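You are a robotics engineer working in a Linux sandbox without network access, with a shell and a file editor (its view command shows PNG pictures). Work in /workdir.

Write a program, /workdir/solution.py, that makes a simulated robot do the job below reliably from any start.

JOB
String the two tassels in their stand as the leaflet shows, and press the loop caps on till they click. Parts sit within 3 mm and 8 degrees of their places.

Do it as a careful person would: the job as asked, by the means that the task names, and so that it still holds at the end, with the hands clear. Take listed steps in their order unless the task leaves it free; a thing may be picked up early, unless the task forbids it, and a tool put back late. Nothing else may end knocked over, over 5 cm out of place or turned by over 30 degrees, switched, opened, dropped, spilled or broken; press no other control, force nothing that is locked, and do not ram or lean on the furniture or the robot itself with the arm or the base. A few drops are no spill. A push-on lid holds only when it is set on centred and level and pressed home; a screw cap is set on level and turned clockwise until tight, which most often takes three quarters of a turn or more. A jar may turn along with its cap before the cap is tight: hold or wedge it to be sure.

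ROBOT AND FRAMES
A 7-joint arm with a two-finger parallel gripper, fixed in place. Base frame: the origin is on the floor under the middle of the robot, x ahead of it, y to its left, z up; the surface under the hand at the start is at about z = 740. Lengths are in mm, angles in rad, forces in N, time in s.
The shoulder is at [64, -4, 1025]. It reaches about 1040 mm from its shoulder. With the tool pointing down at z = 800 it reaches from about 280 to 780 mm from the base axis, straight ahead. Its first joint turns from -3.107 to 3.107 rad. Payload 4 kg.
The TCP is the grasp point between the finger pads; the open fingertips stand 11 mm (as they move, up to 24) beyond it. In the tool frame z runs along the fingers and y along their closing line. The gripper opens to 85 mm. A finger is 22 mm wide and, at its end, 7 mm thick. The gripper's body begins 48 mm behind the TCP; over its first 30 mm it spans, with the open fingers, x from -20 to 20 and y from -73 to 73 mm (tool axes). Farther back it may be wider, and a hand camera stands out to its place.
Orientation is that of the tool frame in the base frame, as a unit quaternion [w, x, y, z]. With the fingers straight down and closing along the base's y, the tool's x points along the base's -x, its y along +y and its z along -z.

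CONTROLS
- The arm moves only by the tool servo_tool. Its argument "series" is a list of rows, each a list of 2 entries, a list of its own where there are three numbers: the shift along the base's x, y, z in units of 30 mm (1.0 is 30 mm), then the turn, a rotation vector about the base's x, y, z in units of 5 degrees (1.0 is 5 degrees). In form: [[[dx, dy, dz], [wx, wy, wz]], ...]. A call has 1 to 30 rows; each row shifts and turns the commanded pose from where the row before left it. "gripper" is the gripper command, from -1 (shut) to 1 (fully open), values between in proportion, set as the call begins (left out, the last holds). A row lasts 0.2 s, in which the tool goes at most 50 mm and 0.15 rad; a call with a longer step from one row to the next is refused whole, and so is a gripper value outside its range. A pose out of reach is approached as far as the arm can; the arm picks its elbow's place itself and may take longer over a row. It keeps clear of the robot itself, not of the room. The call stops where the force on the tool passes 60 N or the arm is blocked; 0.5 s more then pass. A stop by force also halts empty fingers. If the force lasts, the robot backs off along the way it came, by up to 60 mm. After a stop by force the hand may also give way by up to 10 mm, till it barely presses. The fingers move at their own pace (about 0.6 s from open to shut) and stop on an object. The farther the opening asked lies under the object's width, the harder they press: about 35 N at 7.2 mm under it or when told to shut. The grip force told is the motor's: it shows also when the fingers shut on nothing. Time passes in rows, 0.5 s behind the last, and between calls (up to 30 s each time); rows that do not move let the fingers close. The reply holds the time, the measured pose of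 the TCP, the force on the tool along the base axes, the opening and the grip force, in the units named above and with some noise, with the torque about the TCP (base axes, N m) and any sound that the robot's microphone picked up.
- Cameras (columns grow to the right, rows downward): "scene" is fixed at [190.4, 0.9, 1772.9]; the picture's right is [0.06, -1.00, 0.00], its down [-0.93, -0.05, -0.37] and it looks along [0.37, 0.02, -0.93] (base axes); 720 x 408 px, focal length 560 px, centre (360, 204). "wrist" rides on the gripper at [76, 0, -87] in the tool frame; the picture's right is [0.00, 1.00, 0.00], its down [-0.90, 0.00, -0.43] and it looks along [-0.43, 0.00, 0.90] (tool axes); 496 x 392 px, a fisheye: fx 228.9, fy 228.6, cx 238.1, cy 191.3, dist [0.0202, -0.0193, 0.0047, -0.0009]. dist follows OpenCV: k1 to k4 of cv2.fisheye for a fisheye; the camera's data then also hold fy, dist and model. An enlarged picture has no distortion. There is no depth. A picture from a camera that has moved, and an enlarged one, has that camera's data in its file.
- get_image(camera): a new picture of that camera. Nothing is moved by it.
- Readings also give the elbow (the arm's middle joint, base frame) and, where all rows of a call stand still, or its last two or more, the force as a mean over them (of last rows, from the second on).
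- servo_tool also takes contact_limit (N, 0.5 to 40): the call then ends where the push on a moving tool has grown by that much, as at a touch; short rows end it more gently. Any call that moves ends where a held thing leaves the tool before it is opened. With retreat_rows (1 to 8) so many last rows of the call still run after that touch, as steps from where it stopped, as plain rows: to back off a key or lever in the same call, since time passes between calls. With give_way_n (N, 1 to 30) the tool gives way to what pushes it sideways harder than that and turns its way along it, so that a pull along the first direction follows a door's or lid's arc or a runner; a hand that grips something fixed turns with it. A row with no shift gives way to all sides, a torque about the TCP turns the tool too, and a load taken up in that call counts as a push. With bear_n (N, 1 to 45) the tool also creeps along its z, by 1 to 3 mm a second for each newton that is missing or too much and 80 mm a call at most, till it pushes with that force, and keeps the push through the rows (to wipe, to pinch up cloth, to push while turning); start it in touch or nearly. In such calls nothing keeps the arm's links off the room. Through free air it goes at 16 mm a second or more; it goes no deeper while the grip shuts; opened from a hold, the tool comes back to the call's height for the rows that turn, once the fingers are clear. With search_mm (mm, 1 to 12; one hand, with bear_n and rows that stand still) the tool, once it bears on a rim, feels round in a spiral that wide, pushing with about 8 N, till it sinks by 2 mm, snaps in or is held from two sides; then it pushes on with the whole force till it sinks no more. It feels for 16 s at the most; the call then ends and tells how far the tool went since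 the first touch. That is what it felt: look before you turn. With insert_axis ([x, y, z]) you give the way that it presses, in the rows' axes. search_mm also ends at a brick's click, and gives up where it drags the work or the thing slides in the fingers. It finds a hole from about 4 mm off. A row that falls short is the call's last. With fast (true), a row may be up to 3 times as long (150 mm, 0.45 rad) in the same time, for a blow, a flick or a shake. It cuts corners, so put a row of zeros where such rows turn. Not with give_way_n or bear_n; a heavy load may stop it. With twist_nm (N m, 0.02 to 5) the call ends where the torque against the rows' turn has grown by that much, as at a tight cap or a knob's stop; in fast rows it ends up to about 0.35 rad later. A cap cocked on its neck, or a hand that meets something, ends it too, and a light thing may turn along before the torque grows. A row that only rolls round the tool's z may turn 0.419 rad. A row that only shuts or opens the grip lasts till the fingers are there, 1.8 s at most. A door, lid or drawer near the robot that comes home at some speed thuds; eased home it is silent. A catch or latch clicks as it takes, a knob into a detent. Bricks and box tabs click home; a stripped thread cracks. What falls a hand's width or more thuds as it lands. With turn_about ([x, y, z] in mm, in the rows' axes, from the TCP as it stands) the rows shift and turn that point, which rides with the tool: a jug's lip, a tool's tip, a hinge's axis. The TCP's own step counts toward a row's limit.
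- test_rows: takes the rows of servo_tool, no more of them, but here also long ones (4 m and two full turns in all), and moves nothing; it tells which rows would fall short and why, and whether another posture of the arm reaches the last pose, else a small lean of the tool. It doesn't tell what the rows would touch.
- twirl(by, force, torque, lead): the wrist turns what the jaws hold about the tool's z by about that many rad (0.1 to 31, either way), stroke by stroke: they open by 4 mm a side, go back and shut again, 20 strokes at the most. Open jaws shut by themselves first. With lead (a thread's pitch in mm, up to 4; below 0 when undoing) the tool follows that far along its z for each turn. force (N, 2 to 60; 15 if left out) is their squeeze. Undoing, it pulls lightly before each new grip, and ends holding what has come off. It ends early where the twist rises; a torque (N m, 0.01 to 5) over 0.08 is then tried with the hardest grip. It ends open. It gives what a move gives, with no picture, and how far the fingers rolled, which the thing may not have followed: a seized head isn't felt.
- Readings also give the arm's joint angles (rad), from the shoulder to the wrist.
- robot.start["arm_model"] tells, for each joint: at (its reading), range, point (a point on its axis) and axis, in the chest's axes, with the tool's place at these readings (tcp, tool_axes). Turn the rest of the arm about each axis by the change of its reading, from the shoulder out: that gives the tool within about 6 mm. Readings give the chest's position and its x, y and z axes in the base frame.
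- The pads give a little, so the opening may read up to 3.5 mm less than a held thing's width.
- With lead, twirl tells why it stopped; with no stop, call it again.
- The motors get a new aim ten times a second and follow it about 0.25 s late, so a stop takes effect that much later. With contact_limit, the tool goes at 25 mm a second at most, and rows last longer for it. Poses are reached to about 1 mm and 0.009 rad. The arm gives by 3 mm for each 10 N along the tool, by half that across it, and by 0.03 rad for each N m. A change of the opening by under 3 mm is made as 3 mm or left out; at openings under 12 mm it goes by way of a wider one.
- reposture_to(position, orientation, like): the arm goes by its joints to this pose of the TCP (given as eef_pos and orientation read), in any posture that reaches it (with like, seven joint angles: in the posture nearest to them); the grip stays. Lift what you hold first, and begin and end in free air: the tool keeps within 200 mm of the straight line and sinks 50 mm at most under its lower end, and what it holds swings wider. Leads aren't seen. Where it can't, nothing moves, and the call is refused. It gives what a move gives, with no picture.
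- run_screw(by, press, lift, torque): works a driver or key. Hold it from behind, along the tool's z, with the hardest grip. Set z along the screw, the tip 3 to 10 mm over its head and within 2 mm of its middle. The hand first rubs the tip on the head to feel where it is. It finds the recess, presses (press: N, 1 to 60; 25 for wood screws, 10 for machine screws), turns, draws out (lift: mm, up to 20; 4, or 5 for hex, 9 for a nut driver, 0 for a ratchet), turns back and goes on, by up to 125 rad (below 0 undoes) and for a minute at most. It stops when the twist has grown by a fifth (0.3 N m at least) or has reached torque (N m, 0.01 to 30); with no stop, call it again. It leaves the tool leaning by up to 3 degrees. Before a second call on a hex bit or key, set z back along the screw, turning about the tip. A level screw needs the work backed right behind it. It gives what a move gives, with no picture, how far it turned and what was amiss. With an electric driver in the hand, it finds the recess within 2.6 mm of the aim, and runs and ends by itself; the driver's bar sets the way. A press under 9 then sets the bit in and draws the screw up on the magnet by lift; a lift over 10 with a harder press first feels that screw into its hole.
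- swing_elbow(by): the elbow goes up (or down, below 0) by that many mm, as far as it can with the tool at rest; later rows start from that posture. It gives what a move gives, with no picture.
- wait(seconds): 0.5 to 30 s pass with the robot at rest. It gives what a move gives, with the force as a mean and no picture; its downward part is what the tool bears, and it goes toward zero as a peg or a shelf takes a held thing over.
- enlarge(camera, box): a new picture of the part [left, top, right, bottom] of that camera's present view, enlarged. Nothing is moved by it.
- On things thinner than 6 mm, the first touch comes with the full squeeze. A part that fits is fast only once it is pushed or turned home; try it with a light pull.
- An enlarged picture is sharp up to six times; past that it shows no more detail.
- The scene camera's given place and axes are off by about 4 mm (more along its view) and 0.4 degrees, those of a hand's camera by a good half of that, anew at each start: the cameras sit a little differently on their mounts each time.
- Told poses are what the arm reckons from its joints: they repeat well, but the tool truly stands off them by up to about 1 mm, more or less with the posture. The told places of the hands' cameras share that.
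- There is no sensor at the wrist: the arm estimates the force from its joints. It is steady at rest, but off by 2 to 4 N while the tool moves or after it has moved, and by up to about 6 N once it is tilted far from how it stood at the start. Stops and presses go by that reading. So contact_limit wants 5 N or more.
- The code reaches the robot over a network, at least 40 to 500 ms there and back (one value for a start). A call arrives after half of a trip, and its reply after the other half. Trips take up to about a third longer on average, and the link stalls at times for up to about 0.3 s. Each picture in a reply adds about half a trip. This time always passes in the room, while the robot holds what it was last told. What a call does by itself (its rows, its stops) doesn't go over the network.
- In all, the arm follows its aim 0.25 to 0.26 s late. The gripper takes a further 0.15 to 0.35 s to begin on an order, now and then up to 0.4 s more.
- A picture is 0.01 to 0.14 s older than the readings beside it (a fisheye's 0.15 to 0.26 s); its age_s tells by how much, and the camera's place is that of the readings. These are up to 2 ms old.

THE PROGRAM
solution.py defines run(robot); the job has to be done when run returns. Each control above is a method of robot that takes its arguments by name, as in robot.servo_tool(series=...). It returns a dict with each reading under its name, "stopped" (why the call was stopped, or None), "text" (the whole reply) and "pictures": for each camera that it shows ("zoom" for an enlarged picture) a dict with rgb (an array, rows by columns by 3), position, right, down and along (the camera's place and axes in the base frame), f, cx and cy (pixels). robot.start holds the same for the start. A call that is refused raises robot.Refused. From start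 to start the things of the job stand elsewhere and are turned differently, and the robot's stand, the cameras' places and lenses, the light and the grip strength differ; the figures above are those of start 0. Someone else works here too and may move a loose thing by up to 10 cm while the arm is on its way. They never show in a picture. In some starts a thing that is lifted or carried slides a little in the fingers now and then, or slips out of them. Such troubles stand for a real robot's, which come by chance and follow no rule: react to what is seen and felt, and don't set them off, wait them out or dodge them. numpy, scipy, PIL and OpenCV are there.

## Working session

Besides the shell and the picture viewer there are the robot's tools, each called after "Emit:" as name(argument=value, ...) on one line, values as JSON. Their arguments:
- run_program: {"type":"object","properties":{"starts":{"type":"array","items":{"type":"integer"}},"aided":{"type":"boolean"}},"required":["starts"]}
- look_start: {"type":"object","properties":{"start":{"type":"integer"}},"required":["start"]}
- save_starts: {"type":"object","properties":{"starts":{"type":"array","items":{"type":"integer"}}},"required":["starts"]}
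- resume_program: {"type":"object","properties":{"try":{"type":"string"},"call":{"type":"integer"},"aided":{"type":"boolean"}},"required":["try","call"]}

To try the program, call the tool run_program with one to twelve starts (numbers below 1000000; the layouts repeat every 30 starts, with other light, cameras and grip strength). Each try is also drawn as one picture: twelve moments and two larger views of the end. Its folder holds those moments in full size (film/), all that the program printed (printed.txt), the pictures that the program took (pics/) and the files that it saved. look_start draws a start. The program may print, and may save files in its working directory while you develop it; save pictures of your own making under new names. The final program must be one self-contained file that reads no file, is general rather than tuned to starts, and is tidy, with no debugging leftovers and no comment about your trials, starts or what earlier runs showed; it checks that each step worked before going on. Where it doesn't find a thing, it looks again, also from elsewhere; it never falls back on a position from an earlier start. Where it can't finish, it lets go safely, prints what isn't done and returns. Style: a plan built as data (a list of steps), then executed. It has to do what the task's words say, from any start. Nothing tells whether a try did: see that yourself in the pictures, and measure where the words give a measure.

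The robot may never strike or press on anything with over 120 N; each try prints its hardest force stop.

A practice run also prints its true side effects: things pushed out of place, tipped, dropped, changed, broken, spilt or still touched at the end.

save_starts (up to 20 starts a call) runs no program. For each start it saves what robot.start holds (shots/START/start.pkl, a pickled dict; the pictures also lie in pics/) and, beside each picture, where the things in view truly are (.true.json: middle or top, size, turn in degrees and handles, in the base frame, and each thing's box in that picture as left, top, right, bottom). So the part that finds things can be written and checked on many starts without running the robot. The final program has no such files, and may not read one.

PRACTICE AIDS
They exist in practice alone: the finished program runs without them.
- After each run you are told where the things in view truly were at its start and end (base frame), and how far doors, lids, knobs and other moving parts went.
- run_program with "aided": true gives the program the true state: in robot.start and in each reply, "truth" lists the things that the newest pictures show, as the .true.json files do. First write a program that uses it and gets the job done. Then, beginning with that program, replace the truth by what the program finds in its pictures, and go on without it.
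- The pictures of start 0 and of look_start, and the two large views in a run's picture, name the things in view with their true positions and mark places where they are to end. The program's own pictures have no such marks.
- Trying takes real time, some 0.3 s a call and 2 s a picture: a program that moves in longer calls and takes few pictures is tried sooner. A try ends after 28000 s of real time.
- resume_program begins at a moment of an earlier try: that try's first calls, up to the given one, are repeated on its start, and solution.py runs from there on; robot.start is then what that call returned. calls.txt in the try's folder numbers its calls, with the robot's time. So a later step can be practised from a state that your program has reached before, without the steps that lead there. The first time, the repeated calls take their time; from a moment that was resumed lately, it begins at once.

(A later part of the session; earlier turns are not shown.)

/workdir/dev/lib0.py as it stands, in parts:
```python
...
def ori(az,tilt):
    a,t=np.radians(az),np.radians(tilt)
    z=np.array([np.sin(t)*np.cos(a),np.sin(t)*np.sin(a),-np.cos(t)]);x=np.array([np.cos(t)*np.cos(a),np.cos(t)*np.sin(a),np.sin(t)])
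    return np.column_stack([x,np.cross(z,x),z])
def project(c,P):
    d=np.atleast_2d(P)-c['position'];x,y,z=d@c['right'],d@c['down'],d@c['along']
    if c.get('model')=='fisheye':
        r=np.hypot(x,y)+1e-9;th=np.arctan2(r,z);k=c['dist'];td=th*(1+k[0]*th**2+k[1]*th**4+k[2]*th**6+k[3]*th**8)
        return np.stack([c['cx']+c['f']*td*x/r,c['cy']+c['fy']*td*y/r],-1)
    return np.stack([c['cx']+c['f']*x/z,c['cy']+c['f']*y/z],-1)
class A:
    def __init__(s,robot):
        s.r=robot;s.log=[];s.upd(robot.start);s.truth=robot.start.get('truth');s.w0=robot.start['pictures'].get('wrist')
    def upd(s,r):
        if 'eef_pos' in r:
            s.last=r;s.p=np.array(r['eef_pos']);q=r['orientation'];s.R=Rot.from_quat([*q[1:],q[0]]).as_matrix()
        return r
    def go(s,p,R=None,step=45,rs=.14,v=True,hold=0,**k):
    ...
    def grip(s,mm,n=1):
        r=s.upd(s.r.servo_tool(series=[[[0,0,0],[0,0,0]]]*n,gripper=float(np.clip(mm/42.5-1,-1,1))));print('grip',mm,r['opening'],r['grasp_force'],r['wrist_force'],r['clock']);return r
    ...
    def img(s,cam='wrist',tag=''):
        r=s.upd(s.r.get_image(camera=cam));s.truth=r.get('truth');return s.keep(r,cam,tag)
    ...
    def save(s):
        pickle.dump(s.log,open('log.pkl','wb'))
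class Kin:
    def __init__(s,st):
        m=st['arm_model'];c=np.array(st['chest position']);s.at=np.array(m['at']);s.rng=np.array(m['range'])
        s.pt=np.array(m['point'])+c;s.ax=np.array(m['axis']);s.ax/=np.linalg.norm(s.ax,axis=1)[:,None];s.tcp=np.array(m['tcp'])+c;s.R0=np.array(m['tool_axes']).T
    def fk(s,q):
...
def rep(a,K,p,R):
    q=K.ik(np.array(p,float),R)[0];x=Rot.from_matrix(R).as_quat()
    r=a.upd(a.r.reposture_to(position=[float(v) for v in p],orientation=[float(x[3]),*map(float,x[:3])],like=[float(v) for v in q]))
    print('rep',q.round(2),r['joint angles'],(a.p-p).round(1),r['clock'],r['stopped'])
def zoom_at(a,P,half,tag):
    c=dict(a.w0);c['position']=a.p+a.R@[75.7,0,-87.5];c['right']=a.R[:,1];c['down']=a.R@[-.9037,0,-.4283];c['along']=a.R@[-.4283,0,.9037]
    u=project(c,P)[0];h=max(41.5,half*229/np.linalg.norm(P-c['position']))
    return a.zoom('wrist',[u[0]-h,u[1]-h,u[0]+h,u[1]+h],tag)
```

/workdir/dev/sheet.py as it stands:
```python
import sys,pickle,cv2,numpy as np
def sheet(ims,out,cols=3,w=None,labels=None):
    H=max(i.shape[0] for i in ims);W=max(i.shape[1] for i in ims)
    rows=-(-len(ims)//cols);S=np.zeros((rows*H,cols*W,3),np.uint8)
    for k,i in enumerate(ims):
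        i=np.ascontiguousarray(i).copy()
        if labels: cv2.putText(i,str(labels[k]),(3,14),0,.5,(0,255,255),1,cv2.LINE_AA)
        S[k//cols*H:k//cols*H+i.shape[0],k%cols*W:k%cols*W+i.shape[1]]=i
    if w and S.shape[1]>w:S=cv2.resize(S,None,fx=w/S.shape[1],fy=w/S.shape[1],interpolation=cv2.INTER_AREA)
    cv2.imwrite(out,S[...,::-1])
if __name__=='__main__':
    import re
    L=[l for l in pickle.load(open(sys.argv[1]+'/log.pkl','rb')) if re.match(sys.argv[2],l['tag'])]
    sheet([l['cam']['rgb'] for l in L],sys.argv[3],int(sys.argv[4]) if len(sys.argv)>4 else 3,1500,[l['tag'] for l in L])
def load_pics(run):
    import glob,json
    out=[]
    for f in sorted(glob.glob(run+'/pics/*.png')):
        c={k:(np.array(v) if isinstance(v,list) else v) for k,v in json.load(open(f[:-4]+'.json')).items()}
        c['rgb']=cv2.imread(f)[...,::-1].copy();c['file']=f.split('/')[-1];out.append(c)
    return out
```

View /workdir/a.png

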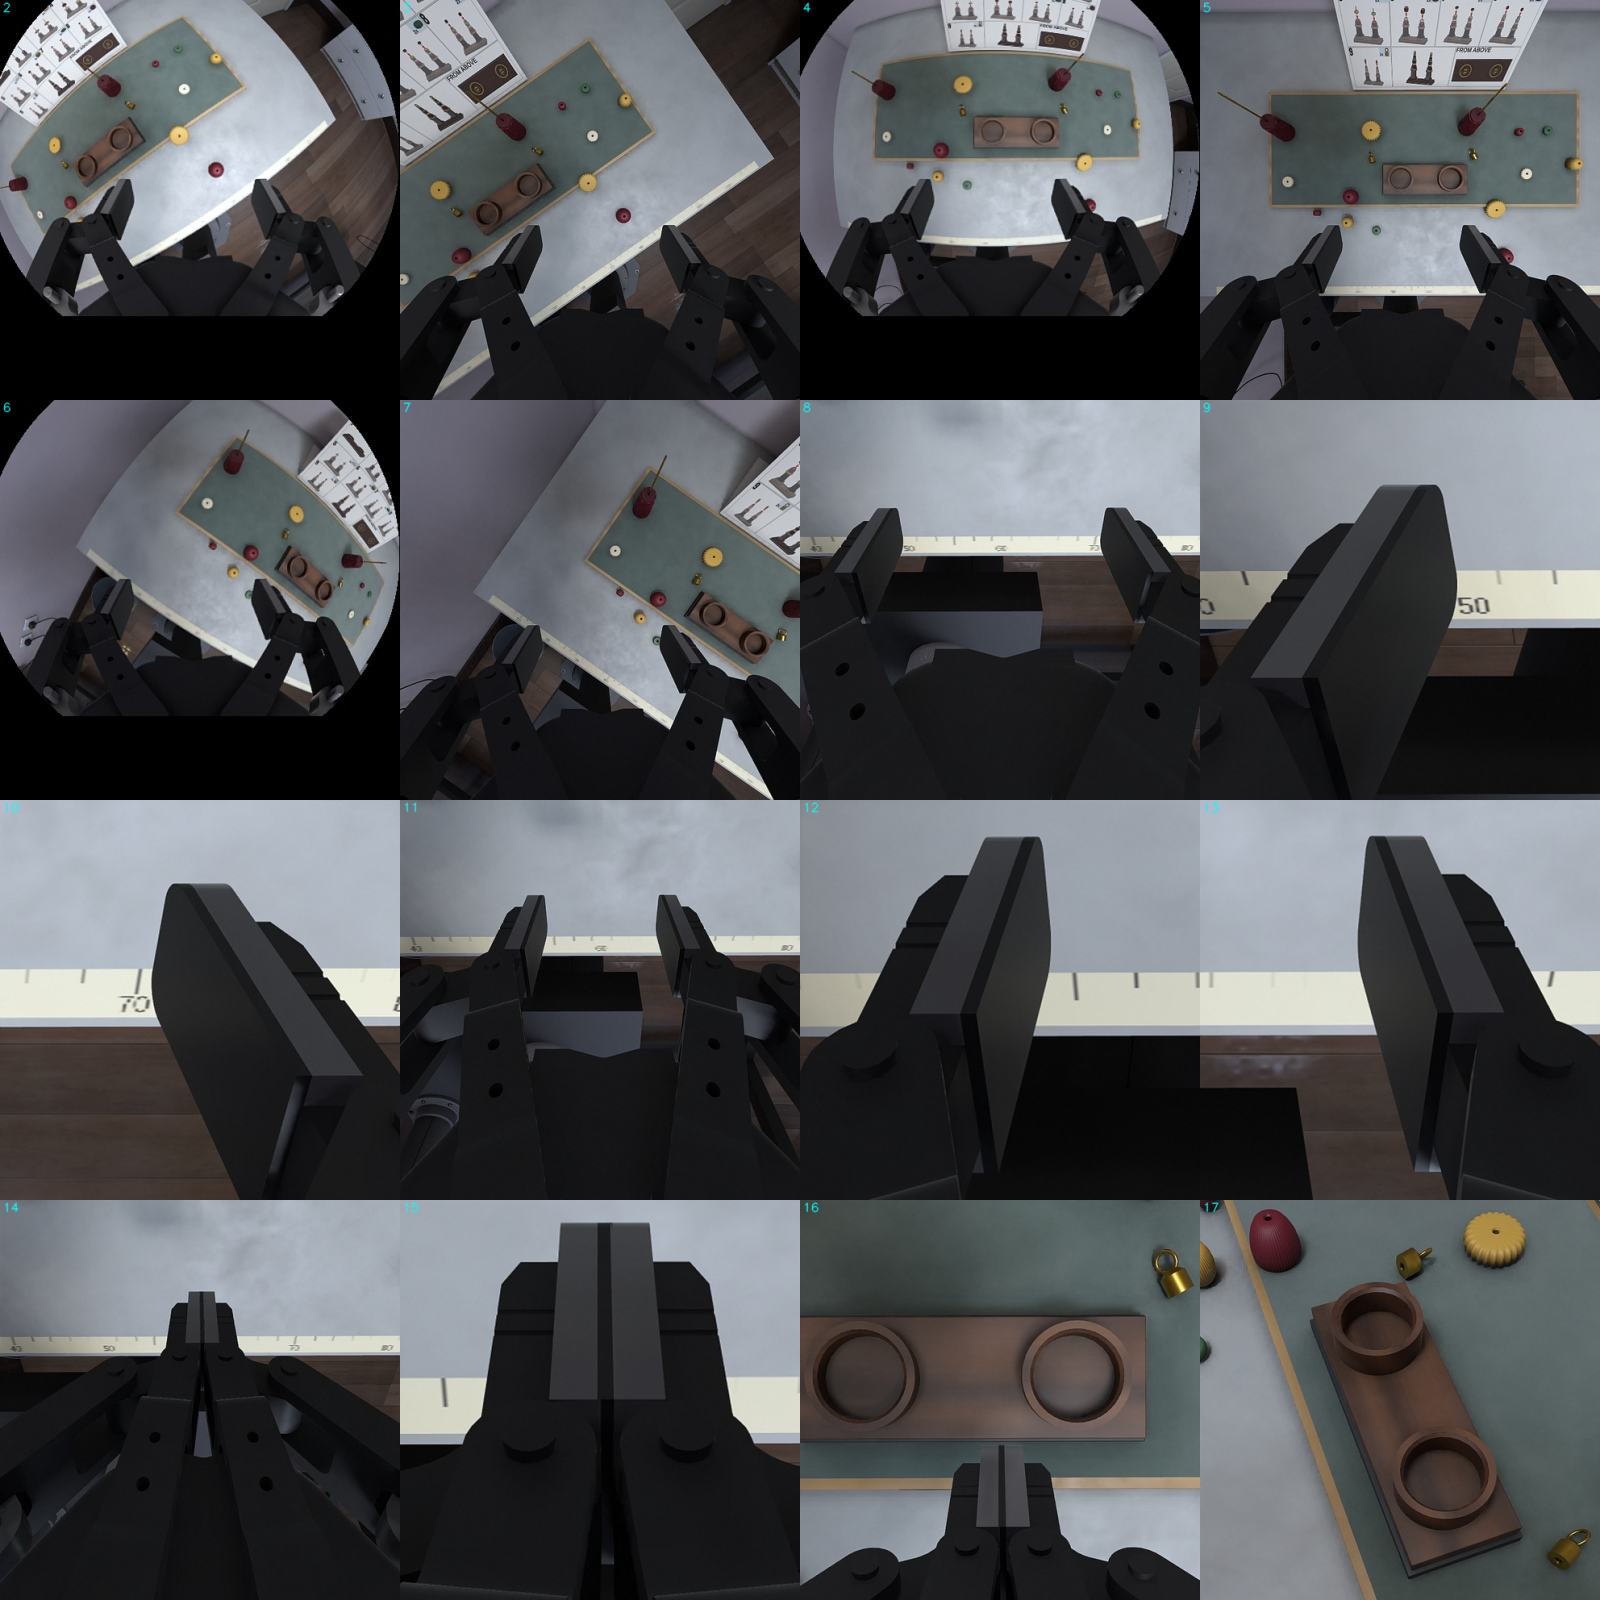

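View /workdir/b.png

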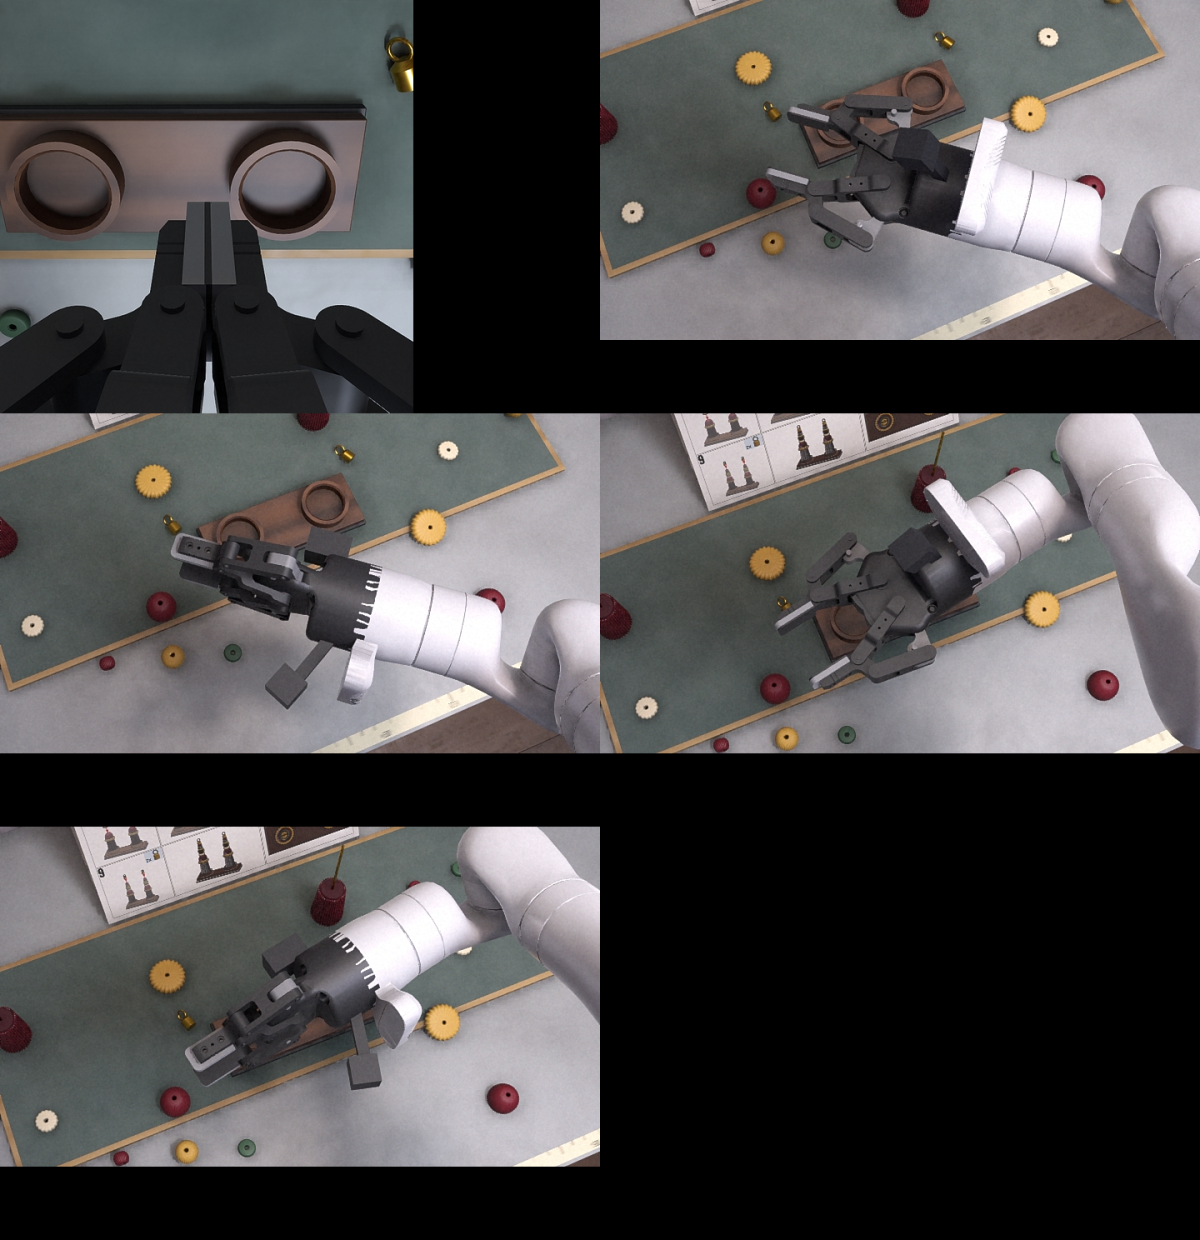

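```bash
cd /workdir/dev; cat > m1.py <<'E'
from lib0 import *
from sheet import *
from scipy.optimize import least_squares
P=load_pics('../runs/006_start1')
# hand outline on tool y=0 plane
def rect(c,o,u,v,ur,vr,s):
    U,V=np.meshgrid(np.arange(*ur,1/s),np.arange(*vr,1/s));X=o+U[...,None]*u+V[...,None]*v
    uv=project(c,X.reshape(-1,3)).reshape(*U.shape,2).astype(np.float32)-.5
    im=cv2.remap(c['rgb'],uv[...,0],uv[...,1],cv2.INTER_LINEAR);return im
R=ori(50,85)@Rot.from_euler('z',-90,degrees=True).as_matrix();p=np.array([449.8,99.9,1150.1])
im=rect(P[21],p,R[:,2],R[:,0],(-340,40),(-100,120),3)
for z in range(-340,40,20):
    cv2.line(im,((z+340)*3,0),((z+340)*3,660),(0,200,200),1);cv2.putText(im,str(z),((z+340)*3,12),0,.4,(255,255,0))
for x in range(-100,120,20):
    cv2.line(im,(0,(x+100)*3),(1200,(x+100)*3),(0,200,200),1);cv2.putText(im,str(x),(0,(x+100)*3),0,.4,(255,255,0))
im2=rect(P[5],np.array([0,0,749.]),np.array([0,-1,0]),np.array([-1,0,0]),(-440,700),(-900,-420),1)
for y in range(-400,700,50):cv2.line(im2,(y+440,0),(y+440,20),(255,0,0));cv2.putText(im2,str(-y),(y+440,30),0,.35,(255,0,0))
for x in range(-900,-420,50):cv2.line(im2,(0,x+900),(20,x+900),(255,0,0));cv2.putText(im2,str(-x),(20,x+900),0,.35,(255,0,0))
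cv2.imwrite('../a.png',np.vstack([im,im2])[...,::-1])
for s in range(3):
    st=pickle.load(open(f'../shots/{s}/start.pkl','rb'));w=st['pictures']['wrist'];Rt=np.array(st['arm_model']['tool_axes'])
    print(Rt@(w['position']-st['eef_pos']),Rt@w['along'],Rt@w['right'])
for i in (9,10,12,13,15):print(i,P[i]['cx'],P[i]['cy'],P[i]['f'])
E
python3 m1.py
```

```text
[ 75.69105  -0.43785 -87.50757] [-4.2820958e-01  3.1415000e-04  9.0374283e-01] [-3.00000000e-08  1.00000025e+00 -2.99950000e-04]
[ 75.68242  -0.5501  -87.41494] [-4.3071960e-01  4.7140000e-05  9.0248634e-01] [ 6.00000000e-08  1.00000016e+00 -9.99600000e-05]
[ 75.50006  -0.5837  -87.50006] [-4.3090003e-01  1.6667000e-04  9.0240003e-01] [1.10000000e-03 1.00000008e+00 5.00000000e-04]
9 678.0 -49.0 1094.5
10 -182.4 -49.0 1094.5
12 525.6 -70.5 1199.0
13 -29.9 -70.5 1199.0
15 247.8 -78.2 1257.4
```

View /workdir/a.png

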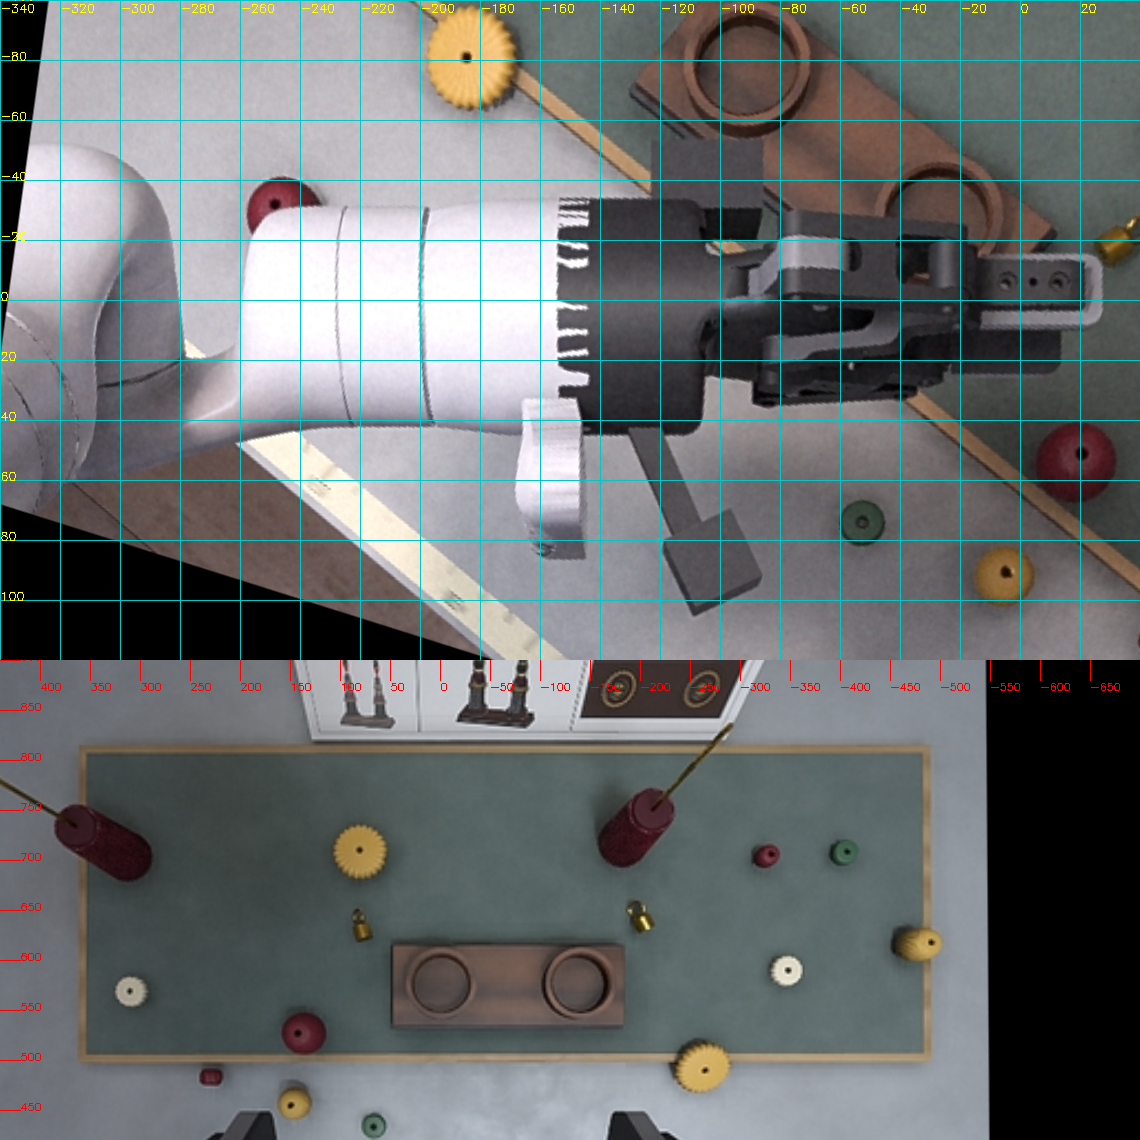

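```bash
cd /workdir/dev; cat > m2.py <<'E'
from lib0 import *
from sheet import *
from scipy.optimize import least_squares
from scipy.ndimage import map_coordinates,gaussian_filter1d
P=load_pics('../runs/006_start1')
L=pickle.load(open('../runs/005_start1/log.pkl','rb'))
for LL in (L,[l for l in pickle.load(open('../runs/004_start13/log.pkl','rb')) if l['tag'][0]!='s']):
  o=np.array([l['R'].T@(l['cam']['position']-l['p']) for l in LL]);al=np.array([l['R'].T@l['cam']['along'] for l in LL]);ri=np.array([l['R'].T@l['cam']['right'] for l in LL])
  print(o.mean(0),o.std(0),al.mean(0),ri.mean(0))
CP=np.array([75.6,-.5,-87.5]);AL=np.array([-.43,0,.9028]);RI=np.array([0,1.,0]);DN=np.cross(AL,RI)
def toolcam(c,d): return dict(c,position=CP+d,right=RI,down=DN,along=AL)
def tip(o):return np.sqrt(57.5**2-(37-(85.3-o)/2)**2)-33
def segs(o,s,g):
    h=o/2+g[0];T=tip(o)+g[5]
    return [((11,s*(h+g[1]),T-33),(11,s*(h+g[1]),T-6)),((11,s*h,T-33),(11,s*h,T-6)),((-11,s*h,T-25),(-11,s*h,T-7)),((-5,s*h,T),(5,s*h,T)),
            ((11-g[2],s*(h+1),T-g[2]),(11-g[2],s*(h+6.5),T-g[2])),((11,s*(h+2),T-g[3]),(11,s*(h+7),T-g[3])),((6.5,s*(h+8.5),T-g[4]),(6.5,s*(h+12),T-g[4]))]
def edge(c,uv,n,reach):
    t=np.arange(-reach,reach+.01,.25);G=uv[:,None]+t[None,:,None]*n[:,None]-.5
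    I=map_coordinates(c['rgb'].astype(float).mean(2),[G[...,1],G[...,0]],order=1,mode='nearest');g=np.abs(gaussian_filter1d(I,3,axis=1,order=1))
    return uv+t[g.argmax(1)][:,None]*n
views=[(9,85.3,-1),(10,85.3,1),(12,50.5,-1),(13,50.5,1),(15,0,1),(15,0,-1)]
x=np.array([0,0,0,0,7.5,1.2,37.5,4.])
def pts(x,i,o,s):
    out=[]
    for k,(a,b) in enumerate(segs(o,s,np.r_[x[3:],0])):
        if k==1 or (o==0 and k in(2,3)) or (k==6 and o>60):continue
        uv=project(toolcam(P[i],x[:3]),np.linspace(a,b,8));d=uv[-1]-uv[0];d/=np.linalg.norm(d);out.append((uv,np.tile([d[1],-d[0]],(8,1))))
    return np.vstack([u for u,_ in out]),np.vstack([n for _,n in out])
for reach in (14,10,6,4,3):
    E=[]
    for v in views:
        uv,n=pts(x,*v);E.append((edge(P[v[0]],uv,n,reach),n))
    f=lambda x:np.concatenate([((pts(x,*v)[0]-e)*n).sum(1) for v,(e,n) in zip(views,E)])
    x=least_squares(f,x,loss='cauchy',f_scale=reach/4).x;print(x.round(2),np.median(abs(f(x))).round(2))
print(np.median(f(x).reshape(-1,8),1).round(1))
ims=[]
for v in views[:5]:
    im=P[v[0]]['rgb'].copy()
    for u in pts(x,*v)[0]:cv2.circle(im,tuple(((u-.5)*16).astype(int)),16,(255,0,0),-1,16,4)
    ims.append(im)
sheet([ims[0],ims[3],ims[4]],'../a.png',3)
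E
python3 m2.py; grep grip ../runs/006_start1/printed.txt | head -3
```

```text
[ 75.62081581  -0.52938447 -87.49741464] [0.17250935 0.20307    0.16418989] [-4.29829285e-01 -3.89392831e-05  9.02917364e-01] [-1.00423223e-04  1.00000466e+00 -1.85618521e-05]
[ 75.61005754  -0.51772622 -87.47655173] [0.08949073 0.16451752 0.21806536] [-4.29660489e-01 -8.10220468e-04  9.02989606e-01] [-2.38777070e-04  1.00001062e+00  8.20234884e-04]
[ 9.000e-01 -1.400e-01 -3.660e+00  2.000e-02  6.970e+00  1.220e+00
  4.041e+01  5.520e+00] 1.22
[ 0.41 -0.19 -3.36 -0.13  6.61  1.38 41.    5.89] 0.7
[ 0.19 -0.17 -3.13 -0.21  6.54  1.44 40.9   6.01] 0.54
[ 4.000e-02 -1.700e-01 -2.990e+00 -2.600e-01  6.500e+00  1.480e+00
  4.086e+01  6.100e+00] 0.49
[ 4.000e-02 -1.700e-01 -3.000e+00 -2.600e-01  6.490e+00  1.500e+00
  4.087e+01  6.120e+00] 0.49
[ 0.4  0.5 -0.3 -0.1  0.6  0.6  0.6 -0.3 -1.4  0.5 -0.1  0.1 -0.6 -0.1
  0.9  0.1 -0.   0.1 -0.5 -1.1  1.2 -1.6 -0.2  0.3 -0.1 -0.1 -0.2 -0.6
 -0.2 -0.4]
grip 85 85.3 0.1 [0.0, -0.2, 1.0] 22.4
grip 50 49.9 0.0 [-0.1, -0.2, 1.0] 24.3
grip 0 0.0 28.8 [0.1, -0.3, 0.9] 26.5
```

View /workdir/a.png

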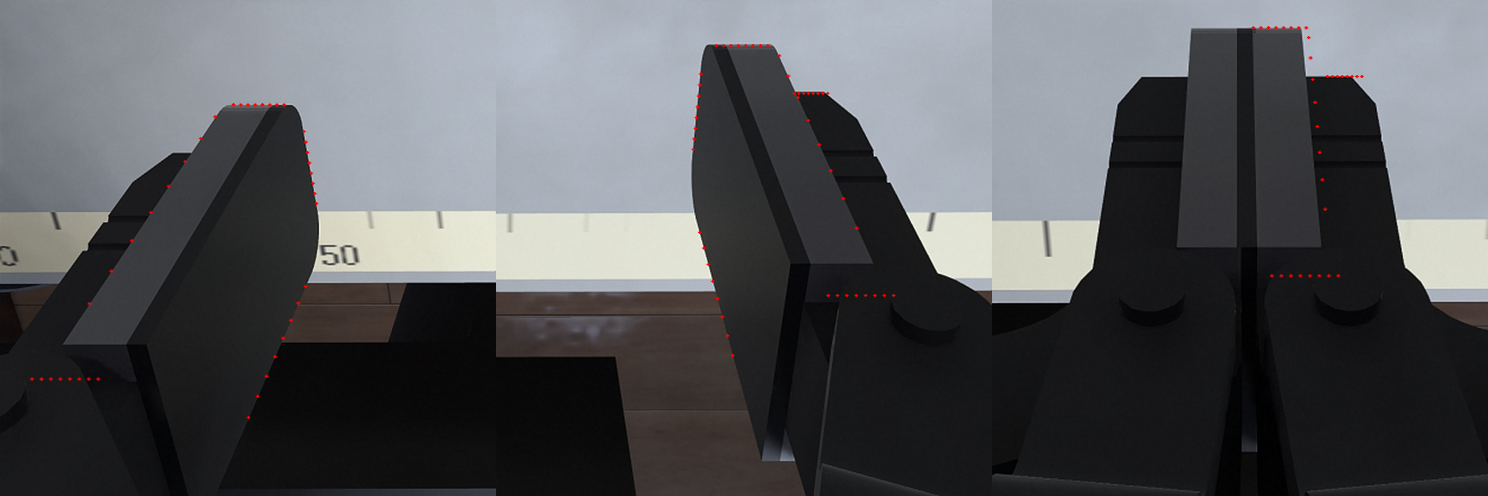

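```bash
cd /workdir/dev; sed -i 's/(12,50.5,-1),(13,50.5,1),(15,0,1),(15,0,-1)\]/(12,49.9,-1),(13,49.9,1)]/; s/T-g\[3\]/T-37.5/g; s/ims\[4\]/ims[1]/; s/x=np.array(\[0,0,0,0,7.5,1.2,37.5,4.\])/x=np.array([0,0,-3,0,6.5,1.4,37.5,6.])/; s/(14,10,6,4,3)/(8,6,4,3)/' m2.py; python3 m2.py | tail -4
cat > m3.py <<'E'
from lib0 import *
from sheet import *
from scipy.optimize import least_squares
from scipy.ndimage import map_coordinates,gaussian_filter1d
np.set_printoptions(suppress=True,linewidth=200)
L=pickle.load(open('../runs/005_start1/log.pkl','rb'))
FE=dict(red=(1,-1,0),yellow=(.5,.5,-1),cream=(1.3,0,-1),green=(-.5,1,-.5))
S=np.array([0,.3,.55,.75,.9,1.])
K={'ruff':('yellow',13,[25.5,25,24.5,23.5,22,18]),'collar':('cream',9,[15,14.8,14.5,14,13,11]),'ball mould':('yellow',27,[15.5,15,14,12,9.5,6]),'disc bead':('green',9,[12,12,11.8,11.3,10.5,9]),'small bead':('red',16,[10,9.8,9.3,8.3,7,5]),'bell mould':('red',29,[20,20,19.5,18.3,16.3,14,11.5,9,6])}
def prof(k,v):
    h=v[0];r=v[1:]
    if k=='bell mould':return np.array(r),(np.array([0,.1,.25,.45,.65,.8,.9,.96,1])-.5)*h
    return np.r_[r[:0:-1],r],np.r_[-S[:0:-1],S]*h/2
def outline(c,C,r,z,N=120):
    a=np.linspace(0,2*np.pi,90,endpoint=False);X=C+np.stack([np.outer(r,np.cos(a)),np.outer(r,np.sin(a)),np.outer(z,a*0+1)],-1).reshape(-1,3)
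    uv=project(c,X);i=cv2.convexHull(uv.astype(np.float32),returnPoints=False)[:,0];q=uv[np.r_[i,i[0]]];s=np.r_[0,np.cumsum(np.linalg.norm(np.diff(q,axis=0),axis=1))]
    t=np.linspace(0,s[-1],N,endpoint=False);p=np.stack([np.interp(t,s,q[:,0]),np.interp(t,s,q[:,1])],1);d=np.roll(p,-1,0)-np.roll(p,1,0);n=np.stack([d[:,1],-d[:,0]],1);n/=np.linalg.norm(n,axis=1)[:,None]
    return p,n
def edge(c,uv,n,reach,fe):
    t=np.arange(-reach-4,reach+4.01,.25);G=uv[:,None]+t[None,:,None]*n[:,None]-.5
    I=cv2.remap(cv2.GaussianBlur(c['rgb'].astype(np.float32),(0,0),.7),G[...,0].astype(np.float32),G[...,1].astype(np.float32),1)
    g=-gaussian_filter1d(np.log(I+8)@np.array(fe),4,axis=1,order=1);g[:,:16]=g[:,-16:]=0
    return uv+t[g.argmax(1)][:,None]*n
V=[l for l in L if l['tag'][:-1] in K and tuple(l['P'])!=(484,230,750)]
ks=list(K);x0=[np.zeros(6)]
for k in ks:
    P=[l['P'] for l in V if l['tag'][:-1]==k][0];x0.append(np.r_[P[:2],740 if P[2]-K[k][1]/2<744 else 749,K[k][1],K[k][2]])
x0.append(np.zeros(3*len(V)));cut=np.cumsum([len(a) for a in x0])[:-1];x0=np.concatenate(x0);x=x0.copy();x[2]=-3
def setup(x,i):
    parts=np.split(x,cut);l=V[i];k=l['tag'][:-1];v=parts[1+ks.index(k)];c=dict(l['cam']);R=l['R']
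    c['position']=c['position']+R@x[:3]+parts[-1][3*i:3*i+3];D=Rot.from_rotvec(R@np.radians(x[3:6])).as_matrix()
    for a in('right','down','along'):c[a]=D@c[a]
    return c,v[:3]+[0,0,v[3]/2],*prof(k,v[3:]),k
def res(x):
    out=[]
    for i,(e,n) in enumerate(E):
        c,C,r,z,k=setup(x,i);m=np.c_[n,-((e-[c['cx'],c['cy']])*n).sum(1)/c['f']]@np.array([c['right'],c['down'],c['along']]);m/=np.linalg.norm(m,axis=1)[:,None]
        d=m@(C-c['position'])+(m[:,2:]*z+np.hypot(m[:,0],m[:,1])[:,None]*r).max(1);s=1.2 if k in('ruff','collar') else .3
        out.append(np.sign(d)*np.sqrt(np.log1p((d/s)**2)))
    parts=np.split(x-x0,cut);full=np.split(x,cut)
    for p,f in zip(parts[1:-1],full[1:-1]):out+=[p[:4]/[.4,.4,.3,.3],p[4:]/1.5]
    return np.concatenate(out+[parts[-1]/.4,x[3:6]/.2])
for reach in (25,12,6):
    E=[]
    for i in range(len(V)):
        c,C,r,z,k=setup(x,i);p,n=outline(c,C,r,z);E.append((edge(c,p,n,reach+(5 if k=='ruff' else 0),FE[K[k][0]]),n))
    x=least_squares(res,x,max_nfev=8).x;print(x[:6].round(2))
for k,v in zip(ks,np.split(x,cut)[1:]):print(k,v.round(2))
print(np.split(x,cut)[-1].reshape(-1,3).std(0))
ims=[]
for i in range(len(V)):
    c,C,r,z,k=setup(x,i);im=c['rgb'].copy()
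    a=np.linspace(0,6.28,16)
    for rr,dz,col in((2.75,-1,(0,255,255)),(3.75,0,(255,255,255))):
      for u in project(c,C+np.c_[rr*np.cos(a),rr*np.sin(a),a*0+z.max()+dz]):cv2.circle(im,tuple(((u-.5)*16).astype(int)),8,col,-1,16,4)
    for u in outline(c,C,r,z,60)[0]:cv2.circle(im,tuple(((u-.5)*16).astype(int)),12,(0,255,0),-1,16,4)
    if V[i]['tag'][-1] in '012':ims.append(im[100:400,100:400])
sheet(ims,'../a.png',6)
E
time python3 m3.py
```

```text
[ 1.33 -0.18 -4.52  0.4   6.79  1.26 -1.33  5.63] 0.52
[ 1.34 -0.18 -4.57  0.41  6.78  1.28 -1.33  5.66] 0.47
[ 0.2  0.7 -0.3 -1.1 -1.9  0.8  0.3 -0.4 -0.4 -0.8  0.1 -0.  -0.8 -0.5
 -1.1 -0.6 -0.1 -0.1 -0.5 -0.7 -0.1 -0.7]
[ 0.19 -0.19 -3.16 -0.12  0.15  0.05]
[ 0.45 -0.32 -3.44 -0.14  0.11  0.01]
[ 0.53 -0.27 -3.49 -0.13  0.1   0.03]
ruff [708.04  78.78 748.83  12.92  26.34  25.    25.35  24.27  22.21  18.  ]
collar [570.15 306.83 748.94   8.97  15.    15.02  14.5   14.18  13.37  11.  ]
ball mould [458.24 144.74 739.91  27.07  15.94  15.57  14.35  12.98  10.64   6.  ]
disc bead [434.03  67.18 740.09   9.02  12.    12.19  11.87  11.31  10.7    9.  ]
small bead [ 702.74 -324.05  749.01   15.88   10.37   10.17    9.3     8.85    7.63    5.  ]
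bell mould [528.12 134.85 749.01  28.61  20.04  20.86  21.17  18.3   18.65  15.76  13.44  11.4    6.  ]
[0.13437897 0.1178921  0.17318323]
real	0m9.326s
user	0m13.589s
sys	0m0.122s
```

View /workdir/a.png

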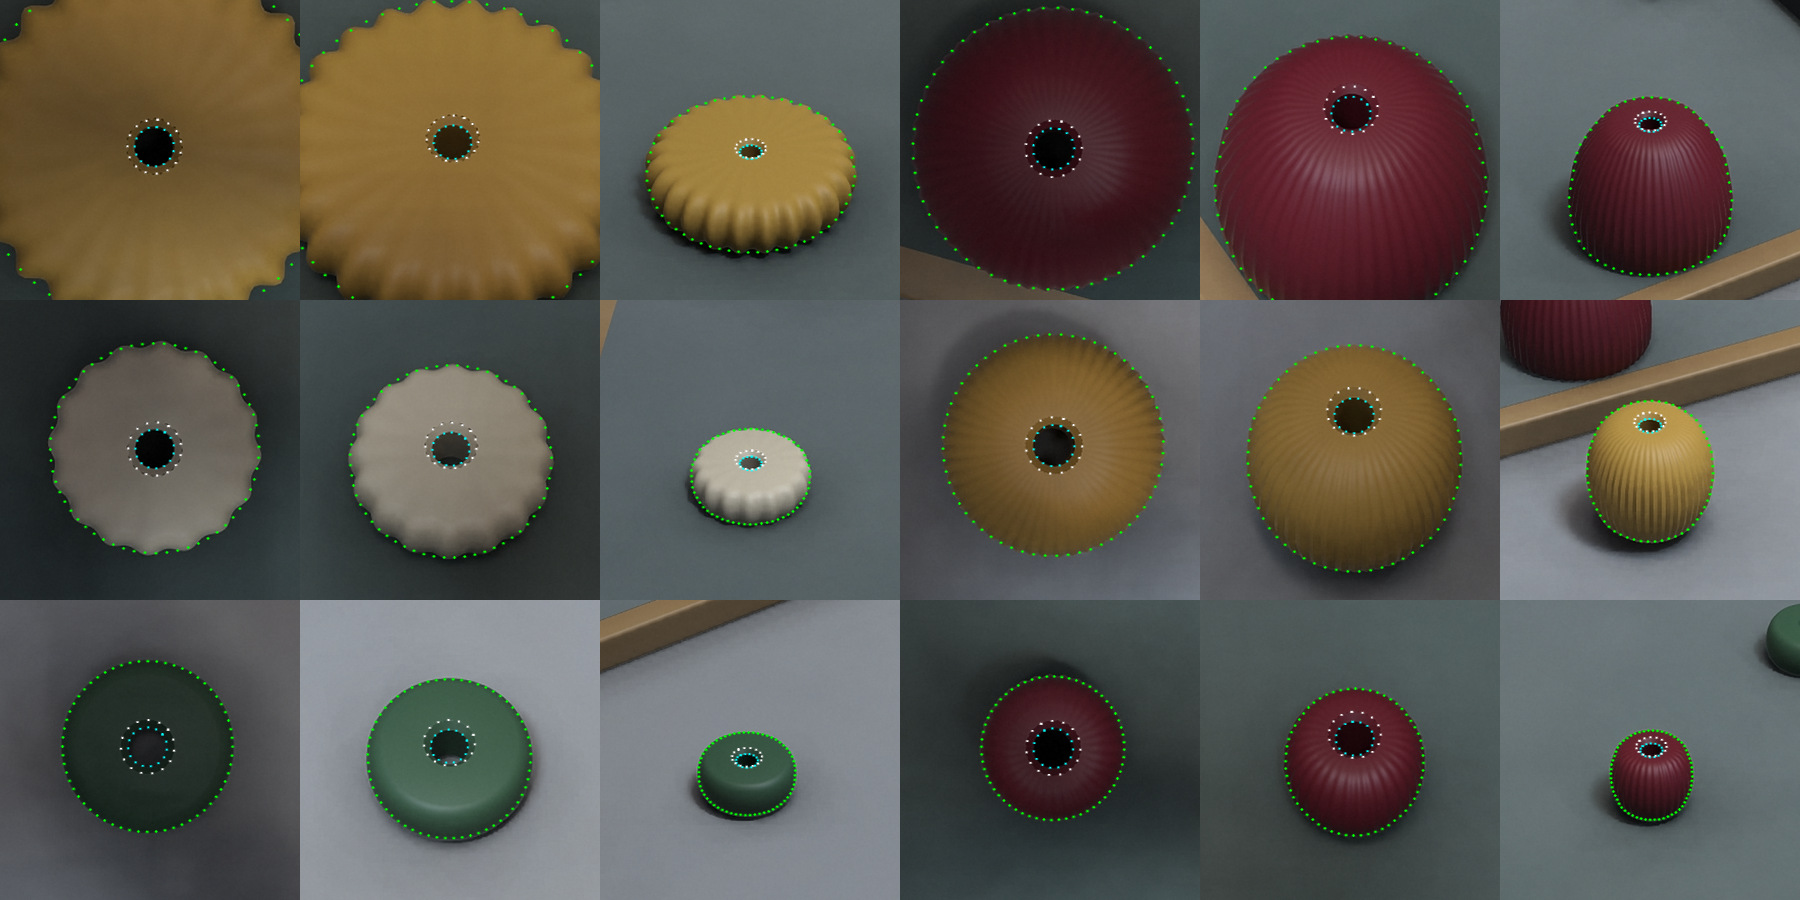

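```bash
cd /workdir/dev; cat > m4.py <<'E'
from lib0 import *
from sheet import *
L=pickle.load(open('../runs/005_start1/log.pkl','rb'));P=load_pics('../runs/006_start1')
AL=np.array([-.4298,0,.9029]);RI=np.array([0,1.,0]);CT=np.array([RI,np.cross(AL,RI),AL])
def fix(c):
    c=dict(c);R=np.array([c['right'],c['down'],c['along']]).T@CT
    c['position']=c['position']+R@[.53,-.27,-3.49];D=Rot.from_rotvec(R@np.radians([-.13,.1,.03])).as_matrix()
    for a in('right','down','along'):c[a]=D@c[a]
    return c
def rect(c,o,u,v,ur,vr,s,g,gain=1.5):
    U,V=np.meshgrid(np.arange(*ur,1/s),np.arange(*vr,1/s));X=np.array(o)+U[...,None]*np.array(u)+V[...,None]*np.array(v)
    uv=project(c,X.reshape(-1,3)).reshape(*U.shape,2).astype(np.float32)-.5
    im=np.clip(cv2.remap(c['rgb'],uv[...,0],uv[...,1],cv2.INTER_CUBIC)*gain,0,255).astype(np.uint8);o=im.copy()
    for a in np.arange(np.ceil(ur[0]/g)*g,ur[1],g):x=int(round((a-ur[0])*s));o[:,x]=(0,255,255);cv2.putText(im,'%d'%a,(x+1,10),0,.35,(255,255,255))
    for a in np.arange(np.ceil(vr[0]/g)*g,vr[1],g):y=int(round((a-vr[0])*s));o[y]=(0,255,255);cv2.putText(im,'%d'%a,(0,y-1),0,.35,(255,255,255))
    return cv2.addWeighted(im,.75,o,.25,0)
if __name__=='__main__':
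    c=[fix(l['cam']) for l in L if l['tag']=='loop cap0'];ims=[]
    for cc,o,yaw in((c[0],(636,79,757),17),(c[1],(644,-197,757),27)):
        a=np.radians(yaw);ims.append(rect(cc,o,(np.cos(a),np.sin(a),0),(np.sin(a),-np.cos(a),0),(-20,20),(-12,12),14,4))
    c=[fix(l['cam']) for l in L if l['tag']=='tassel skirt3'][0];u=c['right']
    ims.append(rect(c,(705,313,749),(0,0,1),u,(155,195),(-12,12),14,4))
    ims.append(rect(c,(705,313,749),(0,0,1),u,(-15,90),(-32,32),5.3,10,2))
    for i in(16,17):ims.append(rect(fix(P[i]),(574,-66,787),(0,-1,0),(-1,0,0),(15,120),(-32-8,32+8),4.2,10))
    sheet(ims,'../a.png',3)
E
python3 m4.py
```

```text
(no output)
```

View /workdir/a.png

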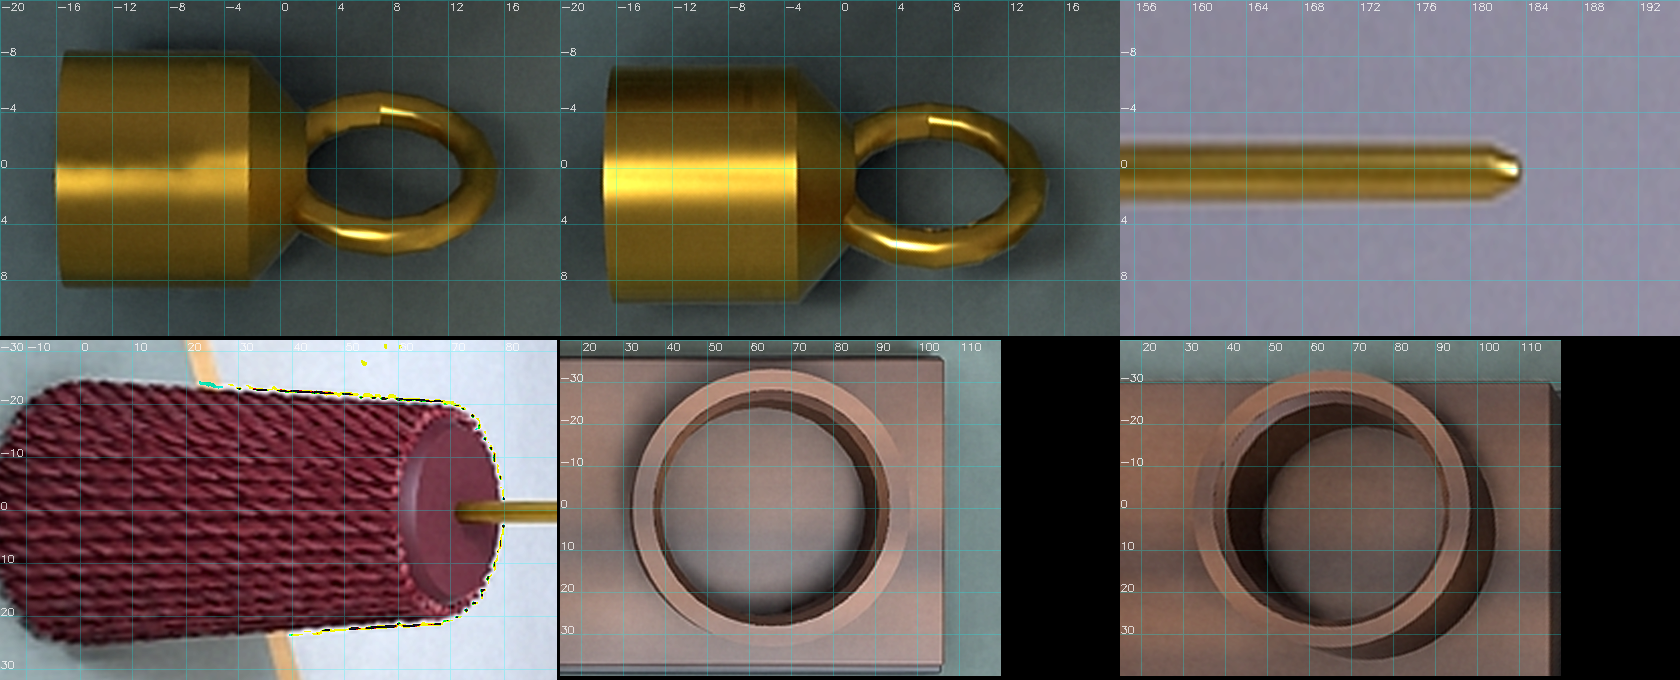

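```bash
cd /workdir; cat dev/lib0.py > solution.py; cat >> solution.py <<'E'
def tip(o):return np.sqrt(57.5**2-(37-(85.3-o)/2)**2)-33
def run(robot):
    a=A(robot);K=Kin(robot.start);T=robot.start['truth'];U=np.array([0,0,1.])
    S=np.array([574,-129.5,769.])
    def to(p,R,**k):
        r=a.go(p,R,v=False,**k);return r
    def show(tag):
        r=a.last;print(tag,a.p,r['wrist_force'],r['opening'],r['grasp_force'],r['stopped'],[l for l in r['text'].split('\n') if not l.startswith(('clock','eef','orien','wrist_f','moment','opening','grasp','joint','elbow','chest'))])
    stack=70
    for i,w,h,zc,off in((7,44,184,50,0),(1,52,13,6.5,0),(2,42,29,7,1),(10,30,9,4.5,1.5),(11,32,27,13.5,0),(12,25,9,4.5,2),(13,21,16,8,0),(14,17,32,8.2,0)):
        t=T[i];P=np.array([*t['centre'][:2],749+zc]);az=np.degrees(np.arctan2(P[1],P[0]-60));R=ori(az,38);Rp=ori(-20,38)
        m=min((zc-1.3)/1.404,8)
        if i==14:
            P[:2]-=9.5*np.array([np.cos(.297),np.sin(.297)]);R=ori(17,-15);Rp=ori(45,75);m=(zc-1.3)/1.22;zc=6.5
        c=np.array([-11+m,0,tip(w-2)-m])
        if i==14:c[0]*=-1
        p=P-R@c
        rep(a,K,np.r_[p[:2],1040],R);a.grip(w+12);to(p+15*U,R);to(p+3*U,R,step=5);to(p,R,step=2);show('down')
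        a.grip(w-9,3);to(p+40*U,R,step=15);show('lift');zoom_at(a,a.p+a.R@c,34,'hand')
        to(np.r_[p[:2],1040],R)
        q=S+U*(zc+(18 if i==7 else 184))-Rp@c+[off,0,0]
        rep(a,K,np.r_[q[:2],1040],Rp);to(q+10*U,Rp);to(q+3*U,Rp,step=3);zoom_at(a,a.p+a.R@c,34,'over')
        r=to(q-8*U,Rp,step=1.5,contact_limit=6);show('in')
        end=q-U*(18 if i==7 else 184-stack-1.5)
        if not r['stopped']:to(end,Rp,step=5,contact_limit=6);show('seat')
        if i==14:
            for k in range(14):
                a.upd(robot.servo_tool(series=[[[0,0,-1.2/30],[0,0,0]]]));show('press')
                if 'click' in a.last['text']:break
        zoom_at(a,a.p+a.R@c,34,'seat')
        a.grip(w+14,2);show('open');to(a.p-Rp[:,2]*40,Rp);to(np.r_[a.p[:2],1040],Rp)
        a.img('scene','sc');print([x for x in a.truth if np.hypot(*(np.array(x['centre'])-S)[:2])<20 and x['name'] in (t['name'],'tassel skirt')])
        if i!=7:stack+=h
    rep(a,K,[440,-80,1000],ori(-70,60));zoom_at(a,S+110*U,110,'end')
    a.save()
E
```

```text
(no output)
```

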